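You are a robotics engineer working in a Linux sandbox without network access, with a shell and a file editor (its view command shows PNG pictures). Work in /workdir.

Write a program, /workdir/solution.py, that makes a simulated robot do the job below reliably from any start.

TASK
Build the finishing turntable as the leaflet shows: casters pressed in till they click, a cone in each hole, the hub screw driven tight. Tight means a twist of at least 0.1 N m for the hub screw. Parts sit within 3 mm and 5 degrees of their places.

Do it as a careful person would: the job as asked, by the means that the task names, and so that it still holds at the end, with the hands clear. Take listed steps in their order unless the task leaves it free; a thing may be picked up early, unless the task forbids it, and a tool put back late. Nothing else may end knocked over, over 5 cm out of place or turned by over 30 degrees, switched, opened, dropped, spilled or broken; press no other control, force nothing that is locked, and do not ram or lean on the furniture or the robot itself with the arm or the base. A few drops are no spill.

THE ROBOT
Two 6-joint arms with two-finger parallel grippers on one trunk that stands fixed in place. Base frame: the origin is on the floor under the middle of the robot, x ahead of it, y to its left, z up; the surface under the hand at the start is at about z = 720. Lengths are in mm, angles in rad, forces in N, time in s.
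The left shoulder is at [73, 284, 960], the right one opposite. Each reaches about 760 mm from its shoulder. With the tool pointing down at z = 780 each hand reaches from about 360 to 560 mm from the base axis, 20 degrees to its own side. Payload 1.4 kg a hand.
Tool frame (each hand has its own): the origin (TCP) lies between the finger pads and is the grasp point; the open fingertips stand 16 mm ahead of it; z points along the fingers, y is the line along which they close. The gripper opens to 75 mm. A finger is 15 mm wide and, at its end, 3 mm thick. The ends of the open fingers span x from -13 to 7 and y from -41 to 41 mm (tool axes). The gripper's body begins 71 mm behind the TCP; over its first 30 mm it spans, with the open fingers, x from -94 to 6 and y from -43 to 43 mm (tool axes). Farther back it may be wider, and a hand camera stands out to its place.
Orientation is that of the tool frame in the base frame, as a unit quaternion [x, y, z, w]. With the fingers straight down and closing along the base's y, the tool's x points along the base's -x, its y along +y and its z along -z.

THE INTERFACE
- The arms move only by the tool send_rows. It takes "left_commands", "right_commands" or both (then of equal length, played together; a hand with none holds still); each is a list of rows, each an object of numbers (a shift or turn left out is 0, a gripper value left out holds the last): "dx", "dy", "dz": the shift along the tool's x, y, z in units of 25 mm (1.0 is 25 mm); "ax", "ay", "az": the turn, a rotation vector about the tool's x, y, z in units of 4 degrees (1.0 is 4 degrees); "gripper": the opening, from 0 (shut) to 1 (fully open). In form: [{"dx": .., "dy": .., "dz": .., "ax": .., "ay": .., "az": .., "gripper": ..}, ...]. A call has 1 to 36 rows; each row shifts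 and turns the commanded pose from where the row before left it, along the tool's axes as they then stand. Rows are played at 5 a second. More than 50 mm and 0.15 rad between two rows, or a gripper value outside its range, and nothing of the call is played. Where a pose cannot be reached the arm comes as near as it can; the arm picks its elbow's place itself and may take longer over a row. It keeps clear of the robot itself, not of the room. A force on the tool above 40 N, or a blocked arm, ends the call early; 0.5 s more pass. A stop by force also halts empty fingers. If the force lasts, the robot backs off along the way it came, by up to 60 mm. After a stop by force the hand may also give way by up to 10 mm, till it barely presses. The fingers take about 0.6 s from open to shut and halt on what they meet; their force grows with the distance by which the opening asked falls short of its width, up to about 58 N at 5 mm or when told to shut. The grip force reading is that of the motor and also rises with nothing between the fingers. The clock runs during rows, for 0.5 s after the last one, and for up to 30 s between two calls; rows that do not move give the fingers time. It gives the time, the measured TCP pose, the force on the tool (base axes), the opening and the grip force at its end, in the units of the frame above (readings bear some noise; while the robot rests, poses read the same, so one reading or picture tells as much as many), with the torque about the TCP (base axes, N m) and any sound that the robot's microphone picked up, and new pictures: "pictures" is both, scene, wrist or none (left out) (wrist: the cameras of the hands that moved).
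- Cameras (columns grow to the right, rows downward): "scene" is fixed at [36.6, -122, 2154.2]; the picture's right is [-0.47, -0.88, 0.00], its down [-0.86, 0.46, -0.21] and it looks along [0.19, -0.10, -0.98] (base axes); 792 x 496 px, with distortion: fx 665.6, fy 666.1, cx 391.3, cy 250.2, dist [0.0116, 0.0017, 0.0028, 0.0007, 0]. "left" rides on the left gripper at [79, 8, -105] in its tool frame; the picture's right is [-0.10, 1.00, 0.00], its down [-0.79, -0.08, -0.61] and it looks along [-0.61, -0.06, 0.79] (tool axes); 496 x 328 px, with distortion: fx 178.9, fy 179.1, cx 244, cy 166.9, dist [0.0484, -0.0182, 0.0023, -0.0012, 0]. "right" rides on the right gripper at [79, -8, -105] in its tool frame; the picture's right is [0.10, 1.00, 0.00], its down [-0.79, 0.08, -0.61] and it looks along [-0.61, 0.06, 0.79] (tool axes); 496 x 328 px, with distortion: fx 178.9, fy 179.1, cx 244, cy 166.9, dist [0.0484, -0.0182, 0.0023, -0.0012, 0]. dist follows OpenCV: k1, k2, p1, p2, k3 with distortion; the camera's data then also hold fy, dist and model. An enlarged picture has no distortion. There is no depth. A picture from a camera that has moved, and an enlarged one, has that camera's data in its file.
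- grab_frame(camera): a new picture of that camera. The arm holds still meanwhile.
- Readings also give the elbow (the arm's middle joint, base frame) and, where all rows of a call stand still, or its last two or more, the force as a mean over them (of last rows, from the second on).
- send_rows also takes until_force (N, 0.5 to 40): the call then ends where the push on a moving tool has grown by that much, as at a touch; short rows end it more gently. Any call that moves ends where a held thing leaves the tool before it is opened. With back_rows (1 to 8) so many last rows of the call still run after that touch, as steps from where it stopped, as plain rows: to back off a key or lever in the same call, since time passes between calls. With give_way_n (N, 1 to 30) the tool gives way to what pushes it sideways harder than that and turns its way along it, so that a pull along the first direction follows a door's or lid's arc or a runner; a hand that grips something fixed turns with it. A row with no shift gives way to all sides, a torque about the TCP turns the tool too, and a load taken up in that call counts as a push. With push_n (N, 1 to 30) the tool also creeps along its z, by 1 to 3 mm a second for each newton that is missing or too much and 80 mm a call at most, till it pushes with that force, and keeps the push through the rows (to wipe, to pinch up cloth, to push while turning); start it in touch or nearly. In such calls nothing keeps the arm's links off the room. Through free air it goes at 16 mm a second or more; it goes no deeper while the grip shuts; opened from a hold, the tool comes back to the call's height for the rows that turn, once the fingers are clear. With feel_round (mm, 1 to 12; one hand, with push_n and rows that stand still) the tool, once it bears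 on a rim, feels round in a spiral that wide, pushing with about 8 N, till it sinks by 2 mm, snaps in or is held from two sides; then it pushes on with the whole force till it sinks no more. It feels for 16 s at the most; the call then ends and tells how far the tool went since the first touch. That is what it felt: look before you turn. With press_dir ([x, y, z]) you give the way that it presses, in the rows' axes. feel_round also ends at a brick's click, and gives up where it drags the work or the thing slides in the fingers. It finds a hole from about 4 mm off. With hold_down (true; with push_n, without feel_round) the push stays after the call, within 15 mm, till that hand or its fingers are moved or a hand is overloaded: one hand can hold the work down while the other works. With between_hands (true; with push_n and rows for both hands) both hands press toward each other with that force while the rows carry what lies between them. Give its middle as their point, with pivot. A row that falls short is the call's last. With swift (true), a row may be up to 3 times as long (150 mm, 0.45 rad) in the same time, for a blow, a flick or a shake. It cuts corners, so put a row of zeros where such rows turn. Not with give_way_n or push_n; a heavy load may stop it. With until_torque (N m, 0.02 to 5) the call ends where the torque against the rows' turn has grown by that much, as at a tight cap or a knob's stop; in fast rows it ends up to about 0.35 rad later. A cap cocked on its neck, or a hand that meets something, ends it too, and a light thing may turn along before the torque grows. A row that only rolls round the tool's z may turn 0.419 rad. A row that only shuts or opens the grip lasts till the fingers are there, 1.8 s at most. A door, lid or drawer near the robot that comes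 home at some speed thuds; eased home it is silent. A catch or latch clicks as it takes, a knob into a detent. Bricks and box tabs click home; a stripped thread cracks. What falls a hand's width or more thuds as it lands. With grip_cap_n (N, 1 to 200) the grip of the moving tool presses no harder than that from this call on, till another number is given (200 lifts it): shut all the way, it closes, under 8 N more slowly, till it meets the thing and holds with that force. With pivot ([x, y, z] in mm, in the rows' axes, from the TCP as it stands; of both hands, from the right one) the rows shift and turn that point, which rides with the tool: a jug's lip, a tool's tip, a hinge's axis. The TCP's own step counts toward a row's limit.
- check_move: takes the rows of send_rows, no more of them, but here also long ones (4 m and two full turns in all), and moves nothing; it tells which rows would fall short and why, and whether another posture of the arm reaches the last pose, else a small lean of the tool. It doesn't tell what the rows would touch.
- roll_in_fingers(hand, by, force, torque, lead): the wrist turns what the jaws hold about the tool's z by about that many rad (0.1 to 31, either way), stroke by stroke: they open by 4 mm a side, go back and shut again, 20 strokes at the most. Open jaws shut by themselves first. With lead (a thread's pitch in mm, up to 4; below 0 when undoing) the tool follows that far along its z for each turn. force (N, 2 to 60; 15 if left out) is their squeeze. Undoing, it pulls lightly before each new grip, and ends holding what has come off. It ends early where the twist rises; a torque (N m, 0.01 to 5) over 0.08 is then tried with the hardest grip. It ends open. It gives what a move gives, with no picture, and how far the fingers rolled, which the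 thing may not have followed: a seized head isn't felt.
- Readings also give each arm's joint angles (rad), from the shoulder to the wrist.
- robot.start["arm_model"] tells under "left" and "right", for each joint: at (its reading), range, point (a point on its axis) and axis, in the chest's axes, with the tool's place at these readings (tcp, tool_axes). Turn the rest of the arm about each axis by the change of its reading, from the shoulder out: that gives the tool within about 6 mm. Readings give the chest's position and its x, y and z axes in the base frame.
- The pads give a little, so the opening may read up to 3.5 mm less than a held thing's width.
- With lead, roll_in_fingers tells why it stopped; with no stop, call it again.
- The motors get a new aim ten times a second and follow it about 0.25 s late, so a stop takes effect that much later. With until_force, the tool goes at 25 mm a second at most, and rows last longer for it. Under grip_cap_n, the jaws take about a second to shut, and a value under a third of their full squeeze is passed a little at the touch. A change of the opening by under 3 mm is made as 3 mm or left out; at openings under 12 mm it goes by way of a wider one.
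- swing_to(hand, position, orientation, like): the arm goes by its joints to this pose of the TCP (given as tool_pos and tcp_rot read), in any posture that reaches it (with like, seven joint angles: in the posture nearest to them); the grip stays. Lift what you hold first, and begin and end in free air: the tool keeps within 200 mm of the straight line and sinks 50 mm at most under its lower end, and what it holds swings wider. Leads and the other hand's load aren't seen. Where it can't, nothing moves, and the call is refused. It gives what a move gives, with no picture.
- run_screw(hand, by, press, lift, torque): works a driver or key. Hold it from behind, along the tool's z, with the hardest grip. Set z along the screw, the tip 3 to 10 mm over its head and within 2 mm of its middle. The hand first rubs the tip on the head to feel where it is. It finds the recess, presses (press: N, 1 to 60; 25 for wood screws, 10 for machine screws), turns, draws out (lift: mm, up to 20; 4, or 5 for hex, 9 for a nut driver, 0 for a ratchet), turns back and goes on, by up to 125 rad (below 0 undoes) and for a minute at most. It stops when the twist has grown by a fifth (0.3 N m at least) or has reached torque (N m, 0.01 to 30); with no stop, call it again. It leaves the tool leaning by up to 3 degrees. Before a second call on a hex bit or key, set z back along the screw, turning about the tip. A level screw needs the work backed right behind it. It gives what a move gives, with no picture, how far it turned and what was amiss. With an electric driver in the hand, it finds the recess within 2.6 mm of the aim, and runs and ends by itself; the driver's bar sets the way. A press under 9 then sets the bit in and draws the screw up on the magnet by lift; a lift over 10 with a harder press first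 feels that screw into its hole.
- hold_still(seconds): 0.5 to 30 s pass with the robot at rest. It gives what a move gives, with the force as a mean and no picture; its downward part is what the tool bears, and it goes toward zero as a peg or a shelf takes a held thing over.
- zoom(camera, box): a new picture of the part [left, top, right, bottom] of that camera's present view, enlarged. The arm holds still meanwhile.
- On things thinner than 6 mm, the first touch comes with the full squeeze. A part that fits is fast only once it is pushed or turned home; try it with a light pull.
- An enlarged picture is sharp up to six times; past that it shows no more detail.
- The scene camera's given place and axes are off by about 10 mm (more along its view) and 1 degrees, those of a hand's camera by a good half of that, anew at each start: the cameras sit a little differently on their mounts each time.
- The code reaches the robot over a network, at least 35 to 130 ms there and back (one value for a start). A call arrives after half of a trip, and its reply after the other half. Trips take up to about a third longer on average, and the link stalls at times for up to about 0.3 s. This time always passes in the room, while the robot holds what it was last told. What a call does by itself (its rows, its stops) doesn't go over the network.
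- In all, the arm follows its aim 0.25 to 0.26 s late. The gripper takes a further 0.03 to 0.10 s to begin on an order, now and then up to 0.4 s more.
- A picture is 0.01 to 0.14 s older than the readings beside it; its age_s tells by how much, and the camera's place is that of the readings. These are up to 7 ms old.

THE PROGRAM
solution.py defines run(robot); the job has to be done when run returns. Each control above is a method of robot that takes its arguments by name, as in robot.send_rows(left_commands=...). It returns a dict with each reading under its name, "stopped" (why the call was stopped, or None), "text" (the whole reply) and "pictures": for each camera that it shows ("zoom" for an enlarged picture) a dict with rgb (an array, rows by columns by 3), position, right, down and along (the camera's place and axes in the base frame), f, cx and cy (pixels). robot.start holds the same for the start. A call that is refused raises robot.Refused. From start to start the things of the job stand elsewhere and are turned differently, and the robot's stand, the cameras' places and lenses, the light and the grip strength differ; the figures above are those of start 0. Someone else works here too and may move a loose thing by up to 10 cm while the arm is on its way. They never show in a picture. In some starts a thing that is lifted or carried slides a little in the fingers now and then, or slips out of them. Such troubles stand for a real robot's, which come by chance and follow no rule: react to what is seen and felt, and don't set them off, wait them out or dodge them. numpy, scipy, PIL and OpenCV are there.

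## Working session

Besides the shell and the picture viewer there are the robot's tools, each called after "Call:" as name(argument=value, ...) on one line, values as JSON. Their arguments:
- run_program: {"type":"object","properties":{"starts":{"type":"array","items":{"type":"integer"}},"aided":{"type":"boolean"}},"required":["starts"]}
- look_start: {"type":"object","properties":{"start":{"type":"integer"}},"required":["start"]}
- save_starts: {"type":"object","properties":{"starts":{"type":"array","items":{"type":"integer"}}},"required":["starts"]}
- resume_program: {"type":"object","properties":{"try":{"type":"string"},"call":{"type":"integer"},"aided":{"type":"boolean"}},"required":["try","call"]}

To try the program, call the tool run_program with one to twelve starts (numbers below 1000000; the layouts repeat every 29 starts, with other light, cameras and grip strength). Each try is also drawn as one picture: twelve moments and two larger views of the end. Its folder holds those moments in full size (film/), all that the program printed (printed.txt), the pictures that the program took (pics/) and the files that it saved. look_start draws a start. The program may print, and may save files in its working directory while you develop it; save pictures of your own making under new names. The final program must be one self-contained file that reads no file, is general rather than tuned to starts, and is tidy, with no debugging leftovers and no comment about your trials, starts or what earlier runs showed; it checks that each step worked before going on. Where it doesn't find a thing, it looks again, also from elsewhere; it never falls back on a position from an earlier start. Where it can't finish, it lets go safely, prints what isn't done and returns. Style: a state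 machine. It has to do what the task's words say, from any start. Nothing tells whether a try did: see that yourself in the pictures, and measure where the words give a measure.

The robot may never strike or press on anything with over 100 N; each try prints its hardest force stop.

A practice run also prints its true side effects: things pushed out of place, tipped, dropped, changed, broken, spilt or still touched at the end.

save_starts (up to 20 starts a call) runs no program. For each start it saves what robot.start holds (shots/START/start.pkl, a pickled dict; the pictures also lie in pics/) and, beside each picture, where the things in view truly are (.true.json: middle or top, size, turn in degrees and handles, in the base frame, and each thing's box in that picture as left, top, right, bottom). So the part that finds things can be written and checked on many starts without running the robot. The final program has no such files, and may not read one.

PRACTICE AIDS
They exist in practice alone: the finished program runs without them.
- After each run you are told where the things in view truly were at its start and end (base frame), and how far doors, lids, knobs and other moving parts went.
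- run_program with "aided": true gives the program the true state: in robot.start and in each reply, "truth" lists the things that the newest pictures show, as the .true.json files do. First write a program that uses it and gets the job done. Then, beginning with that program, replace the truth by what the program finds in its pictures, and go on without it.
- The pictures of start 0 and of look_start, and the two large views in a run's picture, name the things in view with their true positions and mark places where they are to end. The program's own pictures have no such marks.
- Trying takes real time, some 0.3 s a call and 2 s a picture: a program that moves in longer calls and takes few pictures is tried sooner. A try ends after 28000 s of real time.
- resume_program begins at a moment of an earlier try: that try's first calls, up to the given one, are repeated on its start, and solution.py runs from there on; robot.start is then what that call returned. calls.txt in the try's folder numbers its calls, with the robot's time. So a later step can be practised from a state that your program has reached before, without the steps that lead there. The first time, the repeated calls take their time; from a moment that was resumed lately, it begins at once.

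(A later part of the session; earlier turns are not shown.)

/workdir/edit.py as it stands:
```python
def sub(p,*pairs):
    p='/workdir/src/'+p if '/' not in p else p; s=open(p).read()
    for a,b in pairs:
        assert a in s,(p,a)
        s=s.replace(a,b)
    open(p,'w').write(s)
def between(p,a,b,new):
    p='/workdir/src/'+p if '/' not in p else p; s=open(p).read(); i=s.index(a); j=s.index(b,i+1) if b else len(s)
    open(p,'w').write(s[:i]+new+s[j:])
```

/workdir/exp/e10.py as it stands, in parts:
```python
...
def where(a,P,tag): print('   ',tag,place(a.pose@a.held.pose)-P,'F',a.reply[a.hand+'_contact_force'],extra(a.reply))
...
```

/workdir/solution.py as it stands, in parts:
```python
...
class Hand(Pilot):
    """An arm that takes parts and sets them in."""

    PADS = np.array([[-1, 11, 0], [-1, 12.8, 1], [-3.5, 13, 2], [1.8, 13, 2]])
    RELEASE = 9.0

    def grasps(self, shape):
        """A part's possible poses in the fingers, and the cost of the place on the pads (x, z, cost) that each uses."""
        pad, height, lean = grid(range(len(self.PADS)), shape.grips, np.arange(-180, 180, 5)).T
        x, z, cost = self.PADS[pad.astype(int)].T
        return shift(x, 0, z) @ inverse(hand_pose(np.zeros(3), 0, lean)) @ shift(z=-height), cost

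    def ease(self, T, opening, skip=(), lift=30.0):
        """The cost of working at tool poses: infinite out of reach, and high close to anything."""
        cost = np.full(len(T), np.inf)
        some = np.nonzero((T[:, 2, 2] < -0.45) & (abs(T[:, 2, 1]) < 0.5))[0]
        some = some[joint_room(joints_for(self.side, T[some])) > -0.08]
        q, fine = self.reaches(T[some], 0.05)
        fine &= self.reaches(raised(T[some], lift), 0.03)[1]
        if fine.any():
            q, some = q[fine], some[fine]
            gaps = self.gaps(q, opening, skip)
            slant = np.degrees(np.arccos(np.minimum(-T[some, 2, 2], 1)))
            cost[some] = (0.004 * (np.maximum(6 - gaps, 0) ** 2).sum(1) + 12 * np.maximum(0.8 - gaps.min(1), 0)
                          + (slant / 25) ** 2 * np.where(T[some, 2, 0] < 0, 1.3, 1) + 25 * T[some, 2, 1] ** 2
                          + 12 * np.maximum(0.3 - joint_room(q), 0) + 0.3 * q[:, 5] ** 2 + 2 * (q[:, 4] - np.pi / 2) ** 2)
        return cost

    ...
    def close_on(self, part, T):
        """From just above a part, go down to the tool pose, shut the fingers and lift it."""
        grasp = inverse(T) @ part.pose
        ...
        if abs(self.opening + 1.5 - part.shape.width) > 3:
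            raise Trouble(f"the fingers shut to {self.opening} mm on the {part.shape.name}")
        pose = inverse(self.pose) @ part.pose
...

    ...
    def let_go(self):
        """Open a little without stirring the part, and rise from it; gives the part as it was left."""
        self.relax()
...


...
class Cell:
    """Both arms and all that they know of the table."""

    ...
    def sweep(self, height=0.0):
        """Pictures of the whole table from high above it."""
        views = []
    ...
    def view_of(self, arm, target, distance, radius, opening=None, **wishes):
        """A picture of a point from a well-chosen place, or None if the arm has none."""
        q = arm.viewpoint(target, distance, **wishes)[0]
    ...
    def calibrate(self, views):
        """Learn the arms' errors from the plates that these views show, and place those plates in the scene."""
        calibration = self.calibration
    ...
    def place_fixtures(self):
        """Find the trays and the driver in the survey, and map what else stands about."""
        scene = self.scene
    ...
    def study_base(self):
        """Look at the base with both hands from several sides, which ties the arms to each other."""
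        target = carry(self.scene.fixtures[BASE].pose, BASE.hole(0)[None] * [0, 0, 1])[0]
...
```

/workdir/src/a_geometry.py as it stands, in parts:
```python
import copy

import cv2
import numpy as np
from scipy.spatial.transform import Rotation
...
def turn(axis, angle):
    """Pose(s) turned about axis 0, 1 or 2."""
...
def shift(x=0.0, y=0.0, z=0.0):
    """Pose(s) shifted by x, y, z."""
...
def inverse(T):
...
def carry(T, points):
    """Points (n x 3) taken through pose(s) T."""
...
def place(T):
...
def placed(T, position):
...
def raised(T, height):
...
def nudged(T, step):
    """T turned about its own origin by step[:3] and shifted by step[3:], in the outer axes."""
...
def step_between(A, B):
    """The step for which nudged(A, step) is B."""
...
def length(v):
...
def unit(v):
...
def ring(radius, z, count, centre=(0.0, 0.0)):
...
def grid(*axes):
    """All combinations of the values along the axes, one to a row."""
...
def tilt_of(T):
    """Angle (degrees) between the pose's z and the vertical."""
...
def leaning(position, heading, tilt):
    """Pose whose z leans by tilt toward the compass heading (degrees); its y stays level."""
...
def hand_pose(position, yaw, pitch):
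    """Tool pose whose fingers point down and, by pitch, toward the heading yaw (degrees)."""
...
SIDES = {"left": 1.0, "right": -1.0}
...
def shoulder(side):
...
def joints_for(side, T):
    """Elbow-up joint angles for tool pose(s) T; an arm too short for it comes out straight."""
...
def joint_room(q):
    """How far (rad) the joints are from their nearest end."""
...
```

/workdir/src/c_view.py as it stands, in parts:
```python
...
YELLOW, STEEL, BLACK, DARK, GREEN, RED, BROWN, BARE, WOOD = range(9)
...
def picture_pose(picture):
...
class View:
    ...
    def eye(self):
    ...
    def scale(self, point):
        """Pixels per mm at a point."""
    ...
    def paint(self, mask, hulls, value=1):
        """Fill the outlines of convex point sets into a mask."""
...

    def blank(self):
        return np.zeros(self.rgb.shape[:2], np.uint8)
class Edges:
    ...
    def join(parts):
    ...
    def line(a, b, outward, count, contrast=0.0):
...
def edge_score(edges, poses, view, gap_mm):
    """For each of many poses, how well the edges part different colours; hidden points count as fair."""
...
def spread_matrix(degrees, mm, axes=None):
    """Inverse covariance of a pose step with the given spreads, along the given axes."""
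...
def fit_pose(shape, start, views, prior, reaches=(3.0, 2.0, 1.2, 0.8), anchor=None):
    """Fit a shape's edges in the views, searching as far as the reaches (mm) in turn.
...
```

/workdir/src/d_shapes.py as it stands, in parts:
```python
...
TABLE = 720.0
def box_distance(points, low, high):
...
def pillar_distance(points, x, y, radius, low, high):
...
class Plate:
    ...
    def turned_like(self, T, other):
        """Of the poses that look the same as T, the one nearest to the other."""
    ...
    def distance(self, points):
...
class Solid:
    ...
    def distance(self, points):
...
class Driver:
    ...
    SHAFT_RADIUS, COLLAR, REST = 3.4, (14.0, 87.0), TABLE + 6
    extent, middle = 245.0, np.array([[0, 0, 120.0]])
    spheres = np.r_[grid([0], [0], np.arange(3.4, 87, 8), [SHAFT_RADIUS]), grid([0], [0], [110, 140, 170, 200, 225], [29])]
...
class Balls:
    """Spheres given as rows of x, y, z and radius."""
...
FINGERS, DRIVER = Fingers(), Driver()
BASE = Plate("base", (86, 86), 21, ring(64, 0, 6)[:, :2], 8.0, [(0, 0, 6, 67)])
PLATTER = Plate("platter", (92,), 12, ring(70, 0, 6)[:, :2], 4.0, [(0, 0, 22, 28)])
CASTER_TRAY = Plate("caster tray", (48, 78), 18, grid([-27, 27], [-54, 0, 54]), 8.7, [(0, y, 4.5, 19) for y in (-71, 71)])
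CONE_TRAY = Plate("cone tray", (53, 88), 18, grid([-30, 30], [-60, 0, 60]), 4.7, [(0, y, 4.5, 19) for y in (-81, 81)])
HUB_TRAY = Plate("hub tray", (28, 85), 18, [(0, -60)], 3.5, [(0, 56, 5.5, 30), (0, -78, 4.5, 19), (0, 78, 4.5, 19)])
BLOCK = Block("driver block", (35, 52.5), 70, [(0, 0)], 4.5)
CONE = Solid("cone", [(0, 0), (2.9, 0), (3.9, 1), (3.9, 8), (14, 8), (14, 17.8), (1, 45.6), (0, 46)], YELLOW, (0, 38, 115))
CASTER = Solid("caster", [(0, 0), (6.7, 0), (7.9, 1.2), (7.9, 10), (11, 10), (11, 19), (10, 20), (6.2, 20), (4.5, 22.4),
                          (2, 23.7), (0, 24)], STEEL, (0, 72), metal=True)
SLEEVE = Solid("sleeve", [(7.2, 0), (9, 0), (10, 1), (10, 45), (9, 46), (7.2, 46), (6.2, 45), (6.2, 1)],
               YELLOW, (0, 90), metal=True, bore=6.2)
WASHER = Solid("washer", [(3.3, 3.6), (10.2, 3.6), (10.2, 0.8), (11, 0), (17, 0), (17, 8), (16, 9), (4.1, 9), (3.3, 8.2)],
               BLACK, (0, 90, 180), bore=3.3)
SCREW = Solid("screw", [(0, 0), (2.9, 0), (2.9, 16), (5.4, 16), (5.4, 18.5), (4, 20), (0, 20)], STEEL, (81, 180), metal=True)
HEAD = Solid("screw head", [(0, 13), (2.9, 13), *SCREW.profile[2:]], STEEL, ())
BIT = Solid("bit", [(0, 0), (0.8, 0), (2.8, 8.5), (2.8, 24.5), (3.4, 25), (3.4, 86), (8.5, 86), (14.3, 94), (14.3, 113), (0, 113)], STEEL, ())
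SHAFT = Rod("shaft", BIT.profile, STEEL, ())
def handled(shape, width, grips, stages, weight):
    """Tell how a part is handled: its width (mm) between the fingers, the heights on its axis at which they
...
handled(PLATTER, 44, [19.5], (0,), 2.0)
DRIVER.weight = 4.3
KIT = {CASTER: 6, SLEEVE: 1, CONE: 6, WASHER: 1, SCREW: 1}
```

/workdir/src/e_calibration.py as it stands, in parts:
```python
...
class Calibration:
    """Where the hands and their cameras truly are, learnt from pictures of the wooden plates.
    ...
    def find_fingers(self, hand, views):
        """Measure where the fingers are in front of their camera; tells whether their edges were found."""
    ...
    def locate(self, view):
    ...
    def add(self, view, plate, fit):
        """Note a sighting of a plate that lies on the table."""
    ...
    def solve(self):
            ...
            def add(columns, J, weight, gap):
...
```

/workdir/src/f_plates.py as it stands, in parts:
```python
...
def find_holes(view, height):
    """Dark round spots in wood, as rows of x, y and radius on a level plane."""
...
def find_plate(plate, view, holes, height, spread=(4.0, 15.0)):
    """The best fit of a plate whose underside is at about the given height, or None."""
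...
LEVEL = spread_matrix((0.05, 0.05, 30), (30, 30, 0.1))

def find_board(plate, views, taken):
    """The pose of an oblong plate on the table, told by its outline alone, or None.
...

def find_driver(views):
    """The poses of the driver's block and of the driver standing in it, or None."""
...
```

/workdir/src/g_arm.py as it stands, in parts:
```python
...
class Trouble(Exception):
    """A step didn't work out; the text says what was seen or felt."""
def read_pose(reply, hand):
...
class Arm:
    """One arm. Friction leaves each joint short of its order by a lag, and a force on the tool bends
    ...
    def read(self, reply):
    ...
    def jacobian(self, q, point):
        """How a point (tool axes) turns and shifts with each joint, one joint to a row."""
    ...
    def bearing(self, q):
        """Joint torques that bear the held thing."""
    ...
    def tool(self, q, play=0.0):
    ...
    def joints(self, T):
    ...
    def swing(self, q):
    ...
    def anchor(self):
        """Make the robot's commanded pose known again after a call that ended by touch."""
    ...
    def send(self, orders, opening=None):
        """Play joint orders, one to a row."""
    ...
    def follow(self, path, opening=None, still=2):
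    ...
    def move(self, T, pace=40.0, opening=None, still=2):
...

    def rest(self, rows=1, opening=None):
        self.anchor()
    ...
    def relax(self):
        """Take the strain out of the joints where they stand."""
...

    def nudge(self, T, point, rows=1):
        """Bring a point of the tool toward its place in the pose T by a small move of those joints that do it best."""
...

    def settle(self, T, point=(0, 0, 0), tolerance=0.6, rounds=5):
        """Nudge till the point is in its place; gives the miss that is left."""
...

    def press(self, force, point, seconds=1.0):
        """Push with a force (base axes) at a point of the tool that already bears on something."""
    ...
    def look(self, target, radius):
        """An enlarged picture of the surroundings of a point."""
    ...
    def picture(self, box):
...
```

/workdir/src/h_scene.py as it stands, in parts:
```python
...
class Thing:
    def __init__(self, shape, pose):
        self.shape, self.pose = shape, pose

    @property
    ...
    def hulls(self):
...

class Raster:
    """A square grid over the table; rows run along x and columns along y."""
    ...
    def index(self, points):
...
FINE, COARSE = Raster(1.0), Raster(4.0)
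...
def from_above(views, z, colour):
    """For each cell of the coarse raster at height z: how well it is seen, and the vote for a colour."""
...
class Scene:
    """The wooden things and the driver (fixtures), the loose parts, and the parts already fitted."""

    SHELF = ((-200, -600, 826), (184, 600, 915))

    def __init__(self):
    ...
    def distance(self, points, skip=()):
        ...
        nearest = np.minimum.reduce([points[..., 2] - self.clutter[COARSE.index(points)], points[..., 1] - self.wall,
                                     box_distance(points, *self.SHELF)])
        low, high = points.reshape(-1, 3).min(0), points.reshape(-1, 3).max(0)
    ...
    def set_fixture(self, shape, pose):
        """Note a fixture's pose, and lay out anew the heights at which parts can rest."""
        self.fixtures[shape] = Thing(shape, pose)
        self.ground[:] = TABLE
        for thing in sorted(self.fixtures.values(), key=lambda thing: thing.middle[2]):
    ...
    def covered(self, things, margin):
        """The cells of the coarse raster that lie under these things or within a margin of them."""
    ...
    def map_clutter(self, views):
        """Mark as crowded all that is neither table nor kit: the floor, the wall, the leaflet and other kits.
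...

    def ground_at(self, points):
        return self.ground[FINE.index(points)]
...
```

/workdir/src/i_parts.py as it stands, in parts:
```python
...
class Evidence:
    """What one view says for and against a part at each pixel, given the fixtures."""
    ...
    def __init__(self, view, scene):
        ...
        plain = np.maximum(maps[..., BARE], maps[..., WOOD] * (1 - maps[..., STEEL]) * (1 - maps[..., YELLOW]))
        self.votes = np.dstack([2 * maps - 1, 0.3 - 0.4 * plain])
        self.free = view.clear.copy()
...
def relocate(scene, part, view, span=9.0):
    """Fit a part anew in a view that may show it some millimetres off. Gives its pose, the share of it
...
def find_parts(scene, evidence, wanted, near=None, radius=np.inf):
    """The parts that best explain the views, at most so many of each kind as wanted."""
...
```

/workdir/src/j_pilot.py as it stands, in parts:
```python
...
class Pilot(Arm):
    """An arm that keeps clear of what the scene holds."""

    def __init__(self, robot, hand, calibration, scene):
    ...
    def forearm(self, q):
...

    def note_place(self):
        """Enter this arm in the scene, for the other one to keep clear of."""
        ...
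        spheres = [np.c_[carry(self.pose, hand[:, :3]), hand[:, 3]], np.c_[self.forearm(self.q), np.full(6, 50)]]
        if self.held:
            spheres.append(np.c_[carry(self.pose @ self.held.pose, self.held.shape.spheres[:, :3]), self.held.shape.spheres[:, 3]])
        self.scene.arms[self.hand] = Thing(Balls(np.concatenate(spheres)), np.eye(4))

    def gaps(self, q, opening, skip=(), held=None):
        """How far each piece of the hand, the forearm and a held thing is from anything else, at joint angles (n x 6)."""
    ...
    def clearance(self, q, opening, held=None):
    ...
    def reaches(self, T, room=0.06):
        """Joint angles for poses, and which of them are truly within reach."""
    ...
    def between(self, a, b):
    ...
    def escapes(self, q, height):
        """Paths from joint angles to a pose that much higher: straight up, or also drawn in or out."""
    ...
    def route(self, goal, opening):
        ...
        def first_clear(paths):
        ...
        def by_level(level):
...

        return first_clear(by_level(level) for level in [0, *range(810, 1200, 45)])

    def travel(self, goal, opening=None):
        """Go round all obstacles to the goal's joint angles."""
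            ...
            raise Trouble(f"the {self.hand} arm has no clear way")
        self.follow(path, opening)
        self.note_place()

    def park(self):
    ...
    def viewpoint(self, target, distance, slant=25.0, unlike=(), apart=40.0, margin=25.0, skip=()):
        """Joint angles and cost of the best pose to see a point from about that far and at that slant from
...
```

```bash
cd /workdir && python - <<'E'
from edit import *
# ---- arm
between('g_arm.py','    def nudge(self','    def settle(self','''    def creep(self, step, rows=1):
        """Move some joints by a small step and leave the others as they stand."""
        self.anchor()
        strain, lag = self.strain(self.q)
        gap, sense = self.order - self.q - strain, np.sign(step)
        ready = (sense == 0) | (gap * sense > 0.55 * lag)
        start = self.q + strain + np.where(ready, gap.clip(-1.7 * lag, 1.7 * lag), 0.8 * lag * sense)
        ramp_up = start + np.outer(np.linspace(0, 1, rows)[:-1], step)
        self.send([*ramp_up, start + step + 0.3 * lag * sense] + [start + step] * 3)

    def nudge(self, T, point):
        """Bring a point of the tool toward its place in the pose T by a small move of those joints that do it best."""
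        miss, J = self.miss(T, point), self.jacobian(self.q, point) * self.CARE
        options = self.JOINT_SETS[:, :, None] * J
        steps = np.linalg.solve(options @ options.transpose(0, 2, 1) + 200 * np.eye(6), options @ miss[:, None])[..., 0]
        strain, lag = self.strain(self.q)
        taut = (self.order - self.q - strain) * np.sign(steps) > 0.55 * lag
        scatter = self.JOINT_SETS * length(J) * (np.where(taut, 0.001, 0.0025) + 0.12 * abs(steps))
        best = (length(steps @ J - miss) ** 2 + length(scatter) ** 2).argmin()
        self.creep(self.JOINT_SETS[best] * steps[best] / max(abs(steps[best]).max() / 0.045, 1))

''')
between('g_arm.py','    def settle(self','    def press(self','''    def settle(self, T, point, tolerance, rounds):
        """Nudge till the point is in its place."""
        for _ in range(rounds):
            if length(self.miss(T, point)) < tolerance:
                break
            self.nudge(T, point)

    def sinking(self, point):
        """The joint step for each mm that a point of the tool sinks, and the way that it goes. One joint
        keeps truly to its arc; two go straight down, but friction may make one of them late."""
        J, lag = self.jacobian(self.q, point)[:, 3:], self.strain(self.q)[1]
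        options = []
        for used in ([1], [2], [3], [1, 2], [1, 3], [2, 3]):
            step = np.zeros(6)
            step[used] = np.linalg.lstsq(J[used].T, [0, 0, -1], rcond=None)[0]
            step /= -(step @ J)[2]
            stray = length(J[used, :2]) * (0.15 * lag + 0.3 * abs(step))[used] * (len(used) - 1)
            options.append((length(np.r_[1.6 * (step @ J)[:2], stray]), step))
        step = min(options, key=lambda option: option[0])[1]
        return step, step @ J

    def above(self, T, point, heights):
        """The pose, within a range of heights, from which a point of the tool sinks to its place in the pose T."""
        height = (place(self.pose @ shift(*point)) - place(T @ shift(*point)))[2]
        return shift(*-self.sinking(point)[1] * (height if heights[0] < height < heights[1] else np.mean(heights))) @ T

''')
sub('g_arm.py',('''    def rest(self, rows=1''','''    def rest(self, rows=1'''))
# ---- view, scene
sub('c_view.py',('''    def blank(self):''','''    def without(self, hulls):
        """The same picture with these outlines masked."""
        other = copy.copy(self)
        other.clear = self.paint(self.clear.copy(), [hull for hull in hulls if self.scale(hull).max() < 50], 0)
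        return other

    def blank(self):'''))
sub('h_scene.py',('''    def __init__(self, shape, pose):
        self.shape, self.pose = shape, pose
''','''    """A shape at a pose; the agreement tells how well the pictures bore it out."""

    def __init__(self, shape, pose, agreement=1.0):
        self.shape, self.pose, self.agreement = shape, pose, agreement
'''),('''class Raster:''','''class Seat(Thing):
    """A part's place on a plate. Its foot lies at a point of the plate's axes, and meets the rim of its
    hole that much higher (entry); so much of the seated part is out of sight (buried)."""

    def __init__(self, scene, shape, plate, foot, entry, buried=0.0):
        self.scene, self.shape, self.plate, self.foot, self.entry, self.buried = scene, shape, plate, foot, entry, buried

    @property
    def pose(self):
        return self.scene.fixtures[self.plate].pose @ shift(*self.foot)

    def edges(self, view, T):
        edges = self.shape.edges(view, T)
        return edges[edges.points[:, 2] > self.buried - 0.1]


class Raster:'''),
('''    SHELF = ((-200, -600, 826), (184, 600, 915))
''','''    SHELF, SHOULDER = ((-200, -600, 826), (184, 600, 915)), (60, 300, 60, 826, 1010)
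'''),
('''                                     box_distance(points, *self.SHELF)])''','''                                     box_distance(points, *self.SHELF), pillar_distance(abs(points), *self.SHOULDER)])'''),
('''        self.fixtures[shape] = Thing(shape, pose)
        self.ground[:] = TABLE''','''        self.fixtures.setdefault(shape, Thing(shape, pose)).pose = pose
        self.lay_ground()

    def remove(self, thing):
        self.loose = [part for part in self.loose if part is not thing]
        self.fixtures.pop(thing.shape, None)
        self.lay_ground()

    def lay_ground(self):
        """Lay out the heights at which parts can rest."""
        self.ground[:] = TABLE'''),
('''        """Note a fixture's pose, and lay out anew the heights at which parts can rest."""
''',''),
('''    def ground_at(self''','''    def free_spots(self, part, near, count):
        """Roomy spots on the table for a part, well spread, and the nearer to a point the better."""
        others = [thing for thing in [*self.fixtures.values(), *self.loose] if thing is not part]
        room = COARSE.cell * cv2.distanceTransform((~(self.crowded | self.covered(others, 0))).astype(np.uint8), cv2.DIST_L2, 5)
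        points = COARSE.points(TABLE)
        spare = room - part.shape.extent
        fit = (spare > 0) & (points[..., 0] > 270) & (points[..., 0] < 600) & (abs(points[..., 1]) < 560)
        points, merit = points[fit], (np.minimum(spare, 60) - 0.08 * length(points - near))[fit]
        spots = []
        while len(points) and len(spots) < count:
            spots.append(points[merit.argmax(), :2])
            apart = length(points[:, :2] - spots[-1]) > 90
            points, merit = points[apart], merit[apart]
        return np.array(spots).reshape(-1, 2)

    def ground_at(self'''))
sub('i_parts.py',("self.votes = np.dstack([2 * maps - 1, 0.3 - 0.4 * plain])","self.votes = np.dstack([2 * maps - 1, 0.3 - 0.4 * plain]).astype(np.float16)"))
sub('j_pilot.py',('''        return first_clear(by_level(level) for level in [0, *range(810, 1200, 45)])''',
'''        nearby = length((spots[1] - spots[0])[:2]) < 25 and abs(goal - self.q).max() < 0.5
        return first_clear(by_level(level) for level in [0] * int(nearby) + [*range(self.LOWEST_WAY, 1200, 45)])'''),
('''    """An arm that keeps clear of what the scene holds."""
''','''    """An arm that keeps clear of what the scene holds, and passes above any small part, known or not."""

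    LOWEST_WAY = 835
'''))
E
cat > src/k_hand.py <<'E'
# ---------------------------------------------------------------- taking and placing parts

def heading_of(T):
    return np.degrees(np.arctan2(T[..., 1, 2], T[..., 0, 2]))


def spun(poses, angles):
    return (poses[..., None, :, :] @ turn(2, np.radians(angles))).reshape(-1, 4, 4)


def ways_round(pose):
    """Poses that look the same as a turned part's pose, and whose y is about level."""
    level = leaning(place(pose), heading_of(pose), tilt_of(pose))
    if not 12 < tilt_of(pose) < 168:
        return spun(level, np.arange(0, 360, 15))
    return spun(level, np.add.outer([0, 180], [-24, -12, 0, 12, 24]).ravel())


class Takings:
    """Ways to take a part: their costs, the part's poses in the fingers, the tool's poses, and the openings."""

    def __init__(self, costs, grasps, poses, openings):
        self.costs, self.grasps, self.poses, self.openings = costs, grasps, poses, openings

    def __getitem__(self, keep):
        return Takings(self.costs[keep], self.grasps[keep], self.poses[keep], self.openings[keep])

    def thinned(self):
        """The two best for each lean of the part in the fingers."""
        alike = self.grasps[:, :3, 2] @ self.grasps[:, :3, 2].T > 0.999
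        return self[(alike & (self.costs < self.costs[:, None])).sum(1) < 2]


class Transfer:
    """A way for an arm to move a part: how it is taken, the tool's pose at which it is set down,
    the seat that it goes into (None on the table), and the cost of it all."""

    def __init__(self, arm, cost, taking, setting, seat):
        self.arm, self.cost, self.setting, self.seat = arm, cost, setting, seat
        self.grasp, self.taking, self.opening = taking.grasps, taking.poses, taking.openings


class Hand(Pilot):
    """An arm that takes parts and sets them in."""

    PADS = np.array([[-1, 11, 0], [-1, 12.8, 1], [-3.5, 13, 2], [1.8, 13, 2]])
    FINGERTIPS = np.array([-1.0, 0.0, FINGERS.TIP])
    RELEASE, HOPELESS = 9.0, 45.0

    def __init__(self, *arguments):
        super().__init__(*arguments)
        self.shunned = []

    def grasps(self, shape, pads=4, step=5):
        """A part's possible poses in the fingers, and the cost of the place on the pads (x, z, cost) that each uses."""
        pad, height, lean = grid(range(pads), shape.grips, np.arange(-180, 180, step)).T
        x, z, cost = self.PADS[pad.astype(int)].T
        return shift(x, 0, z) @ inverse(hand_pose(np.zeros(3), 0, lean)) @ shift(z=-height), cost

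    def awkwardness(self, q):
        """The cost of joint angles near their ends, with a twisted wrist, or like some at which things went wrong."""
        return (12 * np.maximum(0.3 - joint_room(q), 0) + 0.3 * q[:, 5] ** 2 + 2 * (q[:, 4] - np.pi / 2) ** 2
                + sum(8 * np.exp(-(length(q - other) / 0.35) ** 2) for other in self.shunned))

    def ease(self, T, opening, skip=(), lift=30.0):
        """The cost of working at tool poses: infinite out of reach, and high close to anything."""
        cost = np.full(len(T), np.inf)
        likely = np.nonzero((T[:, 2, 2] < -0.45) & (abs(T[:, 2, 1]) < 0.5))[0]
        likely = likely[joint_room(joints_for(self.side, T[likely])) > -0.08]
        for some in np.array_split(likely, len(likely) // 800 + 1):
            q, fine = self.reaches(T[some], 0.05)
            fine &= self.reaches(raised(T[some], lift), 0.03)[1]
            if fine.any():
                q, some = q[fine], some[fine]
                gaps = self.gaps(q, opening, skip)
                slant = np.degrees(np.arccos(np.minimum(-T[some, 2, 2], 1)))
                cost[some] = (0.004 * (np.maximum(6 - gaps, 0) ** 2).sum(1) + 12 * np.maximum(0.8 - gaps.min(1), 0)
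                              + (slant / 25) ** 2 * np.where(T[some, 2, 0] < 0, 1.3, 1) + 25 * T[some, 2, 1] ** 2
                              + self.awkwardness(q))
        return cost

    def ease_table(self, poses, grasps, opening, skip, lift=30.0):
        """The tool's poses and their costs for each grasp (rows) and each of a part's poses (columns)."""
        T = poses @ inverse(grasps)[:, None]
        return T, self.ease(T.reshape(-1, 4, 4), opening, skip, lift).reshape(T.shape[:2])

    def takings(self, part):
        """The best way to take a part by each grasp that this hand can use."""
        grasps, pad_cost = self.grasps(part.shape)
        poses, openings = ways_round(part.pose), part.shape.width + np.array([14.0, 7.0])
        if part.shape is SLEEVE:
            poses = np.r_[poses, ways_round(part.pose @ shift(z=SLEEVE.height) @ turn(1, np.pi))]
        (T, wide), (_, narrow) = (self.ease_table(poses, grasps, opening, [part]) for opening in openings)
        costs = np.c_[wide, narrow + 2]
        which, column = np.divmod(costs.argmin(1), len(poses))
        takings = Takings(pad_cost + costs.min(1), grasps, T[np.arange(len(T)), column], openings[which])
        return takings[takings.costs < self.HOPELESS]

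    def holding(self):
        """The present grasp as the only way to take the held part."""
        return Takings(np.zeros(1), self.held.pose[None], self.pose[None], np.array([self.opening]))

    def transfers(self, part, takings, goals, further=0.0, seat=None):
        """The best way, if there is one, to bring a part to one of the goal poses, each with a further cost."""
        lift = seat.entry + 22 if seat else 30.0
        T, costs = self.ease_table(goals, takings.grasps, part.shape.width + self.RELEASE, [part], lift)
        totals = np.where(costs < self.HOPELESS, costs + takings.costs[:, None] + further, np.inf)
        if not np.isfinite(totals).any():
            return []
        row, column = np.unravel_index(totals.argmin(), totals.shape)
        return [Transfer(self, totals[row, column], takings[row], T[row, column], seat)]

    def rise(self, height):
        self.follow(next(self.escapes(self.q, height)))

    def hover(self, T, height, opening=None):
        """Travel to that height above a tool pose, or as high as the arm gets there."""
        self.travel(next(self.escapes(self.joints(T), height))[-1], opening)

    def grip(self, part):
        """Shut the fingers on a part, which squares itself between them."""
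        self.rest(3, 0)
        if abs(self.opening + 1.5 - part.shape.width) > 3:
            raise Trouble(f"the fingers shut to {self.opening} mm on the {part.shape.name}")
        pose = inverse(self.pose) @ part.pose
        middle = carry(pose, np.array([[0, 0, part.shape.grips[0]]]))[0]
        squared = nudged(np.eye(4), np.r_[np.cross(pose[:3, 2], unit(pose[:3, 2] * [1, 0, 1])), 0, 0, 0])
        self.held = Thing(part.shape, shift(*middle * [1, 0, 1]) @ squared @ shift(*-middle) @ pose)
        self.scene.remove(part)

    def has_lost(self):
        return bool(self.held) and self.opening < self.held.shape.width - 4.5

    def inspect(self):
        """Measure where the held part sits, as it may have slid or turned between the pads."""
        held = self.held
        if self.has_lost():
            raise Trouble(f"the {held.shape.name} has left the fingers")
        view = Arm.look(self, carry(self.pose, held.middle[None])[0], 0.65 * held.shape.extent + 14)
        pad, axis = carry(held.pose, np.array([[0, 0, held.shape.grips[0]]]))[0], held.pose[:3, 2]
        prior = spread_matrix((1, 2, 10), 1e3, view.tool[:3, :3] @ np.c_[np.cross([0, 1, 0], axis), [0, 1, 0], axis]) \
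            + spread_matrix(1e3, (1.5, 0.7, 1.0), view.tool[:3, :3])
        fit = fit_pose(held.shape, view.tool @ held.pose, [view], prior, (2.5, 1.5, 1.0, 0.6))
        if fit.support < 0.6:
            x, z, lean = grid(np.arange(-6, 6.1, 1.0), np.arange(-6, 6.1, 1.0), np.arange(-12, 13, 4)).T
            poses = view.tool @ shift(x + pad[0], 0, z + pad[2]) @ turn(1, np.radians(lean)) @ shift(*-pad * [1, 0, 1]) @ held.pose
            start = poses[edge_score(held.shape.edges(view, fit.pose), poses, view, 0.8).argmax()]
            slid = fit_pose(held.shape, start, [view], prior, (1.5, 1.0, 0.6))
            fit = slid if slid.support > fit.support + 0.1 else fit
        held.pose = inverse(view.tool) @ fit.pose
        return fit.support

    @property
    def foot(self):
        return place(self.pose @ self.held.pose)

    def upright_at(self, goal):
        """The tool pose, turned as little as can be, at which the held part has the goal's place and axis."""
        part = self.pose @ self.held.pose
        return placed(nudged(part, np.r_[np.cross(part[:3, 2], goal[:3, 2]), 0, 0, 0]), place(goal)) @ inverse(self.held.pose)

    def aim(self, goal, heights, tolerance, rounds=6):
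        """Hover where the held thing's foot will sink to the goal; gives the number of nudges that it took."""
        point = place(self.held.pose)
        for count in range(rounds):
            T = self.above(self.upright_at(goal), point, heights)
            if length(self.miss(T, point)) < tolerance:
                return count
            self.nudge(T, point)
        return rounds

    def sink_to(self, height):
        self.creep(self.sinking(place(self.held.pose))[0] * (self.foot[2] - height), 4)

    def peck(self, rim, entry):
        """Feel whether the held part sinks into a hole whose rim is at that height."""
        proof = min(4.5, entry - 1.0)
        self.sink_to(rim - 2.5)
        self.press([0, 0, -4], place(self.held.pose), 0.5)
        if 1.8 < rim - self.foot[2] < proof:
            self.relax()
            self.move(raised(self.pose, -6), 3)
        depth = rim - self.foot[2]
        self.relax()
        return depth > proof

    def let_go(self, rise):
        """Open a little without stirring the part, and rise from it; gives the part as it was left."""
        self.relax()
        part = Thing(self.held.shape, self.pose @ self.held.pose)
        self.rest(3, part.shape.width + self.RELEASE)
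        self.held = None
        self.move(raised(self.pose, rise), 25)
        return part
E
cat > src/m_plan.py <<'E'
# ---------------------------------------------------------------- planning

EASY, WORTH_A_DETOUR, SETTING_DOWN = 7.0, 16.0, 6.0


def cheapest(options):
    return min(options, key=lambda option: option.cost, default=None)


def plan_move(cell, part, takings, seats):
    """The best next move for a part, given some arms' ways to take it: into one of the seats, the far
    ones first, or onto the table as a step toward them. None if there is no such move."""
    takings = {arm: ways for arm, ways in takings.items() if len(ways.costs)}
    if not takings:
        return None
    origin = shoulder(min(takings, key=lambda arm: takings[arm].costs.min()).side)
    least, moves = min(ways.costs.min() for ways in takings.values()), []
    for rank, seat in enumerate(sorted(seats, key=lambda seat: -length(seat.middle - origin))):
        for arm, ways in takings.items():
            moves += arm.transfers(part, ways, ways_round(seat.pose), 0.5 * rank, seat)
        if moves and cheapest(moves).cost < least + EASY:
            break
    if not moves or cheapest(moves).cost > least + WORTH_A_DETOUR:
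        rests, further = resting_places(cell, part, seats)
        for arm, ways in takings.items():
            moves += arm.transfers(part, ways.thinned(), rests, further + SETTING_DOWN)
    return cheapest(moves)


def resting_places(cell, part, seats):
    """Poses in which a part may be set down on the table, and the cost of getting it from each to a seat,
    with further stops on the table if need be."""
    shape, scene = part.shape, cell.scene
    spots = scene.free_spots(part, (part.middle + seats[0].middle) / 2, 6)
    spot, heading, tilt = grid(range(len(spots)), range(0, 360, 30), shape.stages).T
    rests = leaning(np.c_[spots[spot], np.zeros(len(spot))], heading, tilt) @ shift(z=-shape.middle[0, 2])
    rests[:, 2, 3] += TABLE - carry(rests, shape.hulls(np.eye(4))[0])[..., 2].min(1, initial=np.inf)
    rests, goals = spun(rests, [0, 180]), np.concatenate([ways_round(seat.pose)[::2] for seat in seats[:3]])
    tables = []
    for arm in cell.arms.values():
        grasps, pad_cost = arm.grasps(shape, 2, 10)
        there = arm.ease_table(rests, grasps, shape.width + 14, [part])[1].reshape(len(grasps), -1, 2).min(2)
        tables.append((there, pad_cost, arm.ease_table(goals, grasps, shape.width + arm.RELEASE, [part])[1].min(1)))
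    there, pad_cost, home = (np.concatenate(column) for column in zip(*tables))
    shaky = np.where((tilt == 0) & (shape in (CONE, CASTER)), 3.0, 0.0)
    further = np.full(len(tilt), np.inf)
    for _ in range(3):
        onward = np.minimum(home, SETTING_DOWN + (there + further).min(1, initial=np.inf))
        further = shaky + (there + (pad_cost + onward)[:, None]).min(0)
    useful = np.repeat(np.isfinite(further), 2)
    return rests[useful], np.repeat(further, 2)[useful]


def plan_push(arm, point):
    """The best pose for pressing down on a point with the shut fingertips."""
    yaw, pitch = grid(np.arange(0, 360, 15), np.arange(-10, 31, 5)).T
    T = hand_pose(point, yaw, pitch) @ shift(*-arm.FINGERTIPS)
    cost = arm.ease(raised(T, 4), 0) + (pitch / 8) ** 2 + 0.3 * length(joints_for(arm.side, T) - arm.q)
    return Transfer(arm, cost.min(), arm.empty(), T[cost.argmin()], None)
E
```

```text
(no output)
```

```bash
cd /workdir && python - <<'E'
from edit import *
sub('a_geometry.py',('import copy\n','import copy\nfrom collections import Counter, namedtuple\nfrom enum import Enum, auto\n'))
between('j_pilot.py','    def note_place(self','    def gaps(self','''    def note_place(self, q):
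        """Enter this arm in the scene at these joint angles, for the other one to keep clear of."""
        hand = np.array([[-12, 0, -15, 50], [-44, 0, -80, 85], [-44, 0, -170, 50], [80, 0, -115, 35]], float)
        spheres = [np.c_[carry(self.tool(q), hand[:, :3]), hand[:, 3]], np.c_[self.forearm(q), np.full(6, 50)]]
        if self.held:
            spheres.append(np.c_[carry(self.tool(q) @ self.held.pose, self.held.shape.spheres[:, :3]), self.held.shape.spheres[:, 3]])
        self.scene.arms[self.hand] = Thing(Balls(np.concatenate(spheres)), np.eye(4))

''')
sub('j_pilot.py',('''        self.follow(path, opening)
        self.note_place()
''','''        self.follow(path, opening)
'''),('''        if self.held:
            view.paint(view.clear, self.held.shape.hulls(view.tool @ self.held.pose), 0)
        return view''','''        return view.without(self.held.shape.hulls(view.tool @ self.held.pose)) if self.held else view'''))
sub('d_shapes.py',('DRIVER.weight = 4.3\n','handled(DRIVER, 43, range(150, 200, 8), (), 4.3)\n'))
between('k_hand.py','    def hover(self','    def has_lost','''    def hover(self, T, least, most, opening=None):
        """Travel to above a tool pose, as high within these bounds as the arm gets there."""
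        q, fine = self.reaches(raised(T, np.linspace(least, most, 6)), 0.0)
        if not fine.any():
            raise Trouble(f"the {self.hand} arm doesn't reach far enough")
        self.travel(q[fine][-1], opening)

    def pinched(self, pose):
        """The point on the axis of a part (pose in the tool's axes) that lies between the pads."""
        return place(pose) + pose[:3, 2] * (pose[:3, 2] @ ([0, 0, 11] - place(pose)))

    def grip(self, part):
        """Shut the fingers on a part, which squares itself between them, and take up its weight."""
        self.rest(3, 0)
        if abs(self.opening + 1.5 - part.shape.width) > 3:
            raise Trouble(f"the fingers shut to {self.opening} mm on the {part.shape.name}")
        pose = inverse(self.pose) @ part.pose
        middle = self.pinched(pose)
        squared = nudged(np.eye(4), np.r_[np.cross(pose[:3, 2], unit(pose[:3, 2] * [1, 0, 1])), 0, 0, 0])
        self.held = Thing(part.shape, shift(*middle * [1, 0, 1]) @ squared @ shift(*-middle) @ pose)
        self.scene.remove(part)
        self.send([self.order + self.bearing(self.q) / self.STIFFNESS])

''')
sub('k_hand.py',("pad, axis = carry(held.pose, np.array([[0, 0, held.shape.grips[0]]]))[0], held.pose[:3, 2]","pad, axis = self.pinched(held.pose), held.pose[:3, 2]"))
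between('k_hand.py','    def let_go(self',None,'''    def let_go(self, opening):
        """Hand the held thing's weight over and open without stirring it; gives the thing as it was left."""
        thing, self.held = Thing(self.held.shape, self.pose @ self.held.pose), None
        self.relax()
        self.rest(3, opening)
        return thing
''')
between('m_plan.py','EASY, WORTH',None,'''EASY, WORTH_A_DETOUR, SETTING_DOWN, DEAD_END = 7.0, 16.0, 6.0, 200.0
Push = namedtuple("Push", "cost arm pose")


def cheapest(options):
    return min(options, key=lambda option: option.cost, default=None)


def plan_move(cell, part, takings, seats):
    """The best next move for a part, given some arms' ways to take it: into one of the seats, the far
    ones first, or onto the table as a step toward them. None if there is no such move."""
    takings = {arm: ways for arm, ways in takings.items() if len(ways.costs)}
    if not takings:
        return None
    origin = shoulder(min(takings, key=lambda arm: takings[arm].costs.min()).side)
    least, moves = min(ways.costs.min() for ways in takings.values()), []
    for rank, seat in enumerate(sorted(seats, key=lambda seat: -length(seat.middle - origin))):
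        for arm, ways in takings.items():
            moves += arm.transfers(part, ways, ways_round(seat.pose), 0.5 * rank, seat)
        if moves and cheapest(moves).cost < least + EASY:
            break
    if not moves or cheapest(moves).cost > least + WORTH_A_DETOUR:
        moves += detours(cell, part, takings, seats)
    return cheapest(moves)


def detours(cell, part, takings, seats):
    """Each arm's best way to set a part down on the table, with a view to the moves that must follow."""
    shape = part.shape
    spots = cell.scene.free_spots(part, (part.middle + seats[0].middle) / 2, 6)
    if not len(spots):
        return []
    spot, heading, tilt = grid(range(len(spots)), range(0, 360, 30), shape.stages).T
    rests = leaning(np.c_[spots[spot], np.zeros(len(spot))], heading, tilt) @ shift(z=-shape.middle[0, 2])
    rests[:, 2, 3] += TABLE - shape.hulls(rests)[0][..., 2].min(1)
    rests, goals = spun(rests, [0, 180]), np.concatenate([ways_round(seat.pose)[::2] for seat in seats[::2]])
    tables = []
    for arm in cell.arms.values():
        grasps, pad_cost = arm.grasps(shape, 2, 10)
        there = arm.ease_table(rests, grasps, shape.width + 14, [part])[1].reshape(len(grasps), -1, 2).min(2)
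        tables.append((there, pad_cost, arm.ease_table(goals, grasps, shape.width + arm.RELEASE, [part])[1].min(1)))
    there, pad_cost, home = (np.concatenate(column) for column in zip(*tables))
    stop = SETTING_DOWN + 3.0 * (tilt == 0) * (shape in (CONE, CASTER))
    further = np.full(len(tilt), DEAD_END)
    for _ in range(3):
        onward = np.minimum(home, (there + further).min(1))
        further = np.minimum(stop + (there + (pad_cost + onward)[:, None]).min(0), DEAD_END)
    return [move for arm, ways in takings.items() for move in arm.transfers(part, ways.thinned(), rests, np.repeat(further, 2))]


def plan_push(arm, point):
    """The best pose for pressing down on a point with the shut fingertips."""
    yaw, pitch = grid(np.arange(0, 360, 15), np.arange(-10, 31, 5)).T
    T = hand_pose(point, yaw, pitch) @ shift(*-arm.FINGERTIPS)
    cost = arm.ease(raised(T, 6), 0) + (pitch / 8) ** 2 + 0.5 * length(joints_for(arm.side, T) - arm.q)
    return Push(cost.min(), arm, T[cost.argmin()])


def driver_cost(arm, T, opening, strain=0.0):
    """The cost of tool poses for working with the driver, which may be pressed down with a force (N)."""
    q, fine = arm.reaches(T, 0.02)
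    cost = np.full(len(T), np.inf)
    if fine.any():
        q = q[fine]
        pressed = q + arm.jacobian(q, [0, 0, 0])[..., 5] * -1e-3 * strain / arm.STIFFNESS
        gaps = np.minimum(arm.clearance(q, opening), arm.clearance(pressed, opening))
        cost[fine] = arm.awkwardness(q) + np.where(gaps > 2, 0.04 * np.maximum(15 - gaps, 0) ** 2, np.inf)
    return cost


def plan_driving(arm, takings, top):
    """The best way to stand the driver on the screw's top, given some ways to take it."""
    T = spun(placed(np.eye(4), top), np.arange(0, 360, 10)) @ inverse(takings.grasps)[:, None]
    flat = T.reshape(-1, 4, 4)
    costs = driver_cost(arm, flat, DRIVER.width, 20.0) + np.where(arm.reaches(raised(flat, 30), 0.0)[1], 0, np.inf)
    costs = costs.reshape(T.shape[:2]) + takings.costs[:, None]
    if not np.isfinite(costs).any():
        return []
    row, column = np.unravel_index(costs.argmin(), costs.shape)
    return [Transfer(arm, costs[row, column], takings[row], T[row, column], None)]


def driver_takings(arm, driver):
    """Ways to take the driver by its body from the side and to draw it out of its block."""
    height, pitch, heading = grid(DRIVER.grips, range(40, 76, 5), range(0, 360, 90)).T
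    grasps = inverse(shift(z=height) @ hand_pose(np.zeros(3), heading, pitch) @ shift(z=-2))
    T = driver.pose @ inverse(grasps)
    costs = driver_cost(arm, T, 60) + ((pitch - 55) / 15) ** 2 + 3 * (heading % 180 > 0)
    for other in (raised(T, DRIVER.DRAW), T @ shift(z=-DRIVER.APPROACH)):
        q, fine = arm.reaches(other, 0.0)
        costs += np.where(fine, 0.5 * arm.awkwardness(q), np.inf)
    return Takings(costs, grasps, T, np.full(len(T), arm.FULL_OPENING))[np.isfinite(costs)]
''')
sub('d_shapes.py',("    extent, middle = 245.0,","    APPROACH, DRAW = 75.0, 78.0\n    extent, middle = 245.0,"))
between('f_plates.py','def find_board(','def find_driver(','''def find_outline(plate, views, ignored, height, headings):
    """A plate's fit at the likeliest of some headings, told by its outline against the table, or None.
    The ignored cells of the coarse raster speak neither for nor against it."""
    seen, bare = from_above(views, height + plate.thickness, BARE)
    wooden = np.where((seen > 0.05) & ~ignored, 1 - 2 * bare, 0).astype(np.float32)
    span = COARSE.cell * np.arange(-34, 35)
    trials = []
    for heading in headings:
        depth = plate.distance(carry(turn(2, -np.radians(heading)), grid(span, span, plate.middle[:, 2]))).reshape(len(span), -1)
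        inside, around = depth < -2, (depth > 4) & (depth < 20)
        match = cv2.filter2D(wooden, -1, (inside / inside.sum() - around / around.sum()).astype(np.float32))
        cell = np.unravel_index(match.argmax(), match.shape)
        trials.append((match.max(), leaning([*(COARSE.LOW + COARSE.cell * np.array(cell)), height], heading, 0)))
    match, start = max(trials, key=lambda trial: trial[0])
    fits = [fit_pose(plate, start @ turn(2, angle), views, LEVEL, (8.0, 4.0, 2.0, 1.2)) for angle in (0, np.pi)]
    return max(fits, key=lambda fit: fit.support) if match > 0.7 else None


''')
open('src/f_plates.py','a').write('''

def pin(view, shape, pose, others):
    """Shift a view's camera so that it shows a shape at its pose; other things help to find it."""
    across = np.arange(-7, 7.1, 0.7)
    moves = shift(*(grid(across, across, [0]) @ view.pose[:3, :3].T).T)
    scores = sum(edge_score(thing.edges(view, T), moves @ T, view, 0.8) for thing, T in [(shape, pose), *others])
    view.pose = inverse(moves[scores.argmax()]) @ view.pose
    fit = fit_pose(shape, pose, [view], spread_matrix(1, (2, 2, 0.3), view.pose[:3, :3]), (2.0, 1.2, 0.8, 0.6))
    view.pose = shift(*(carry(pose, shape.middle) - carry(fit.pose, shape.middle))[0]) @ view.pose
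    return fit.support


def find_bit(views, guess, span):
    """The pose of the driver's bit, up to a span (mm) off the guess, and how well the views bear it out."""
    lines = []
    for view in views:
        sight = unit((place(guess) - view.eye) * [1, 1, 0])
        poses = np.array([nudged(guess, np.r_[sight * np.radians(lean), np.cross([0, 0, offset], sight)])
                          for offset, lean in grid(np.arange(-span, span, 0.4), np.arange(-4, 4.1, 0.4))])
        start = poses[edge_score(SHAFT.edges(view, guess), poses, view, 0.6).argmax()]
        lines.append(fit_pose(SHAFT, start, [view], spread_matrix(1, (3, 3, 0.1)), (1.5, 1, 0.6)))
    information = spread_matrix(4, (10, 10, 0.01)) + sum(line.information for line in lines)
    pose = nudged(guess, np.linalg.solve(information, sum(line.information @ step_between(guess, line.pose) for line in lines)))
    poses = pose @ shift(z=np.arange(-span, span, 0.4))
    pose = poses[sum(edge_score(BIT.edges(view, pose), poses, view, 0.8) for view in views).argmax()]
    pose = fit_pose(BIT, pose, views, spread_matrix(0.01, (0.01, 0.01, 2)), (1.5, 1, 0.6)).pose
    return pose, min(line.support for line in lines)
''')
E
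cat > src/l_cell.py <<'E'
# ---------------------------------------------------------------- the robot at its table

class Cell:
    """Both arms and all that they know of the table."""

    STATIONS = ((300, 380, -3), (420, 300, 8), (500, 380, 20), (500, 130, 20), (390, 80, 13), (300, 150, -2))
    STATION_HEIGHT, TILES = 1005, ((28, 0, 244, 143), (244, 0, 460, 143))
    HOLED = (BASE, PLATTER, CASTER_TRAY, CONE_TRAY)
    MOUNTED = TABLE + 35

    def __init__(self, robot):
        start = robot.start
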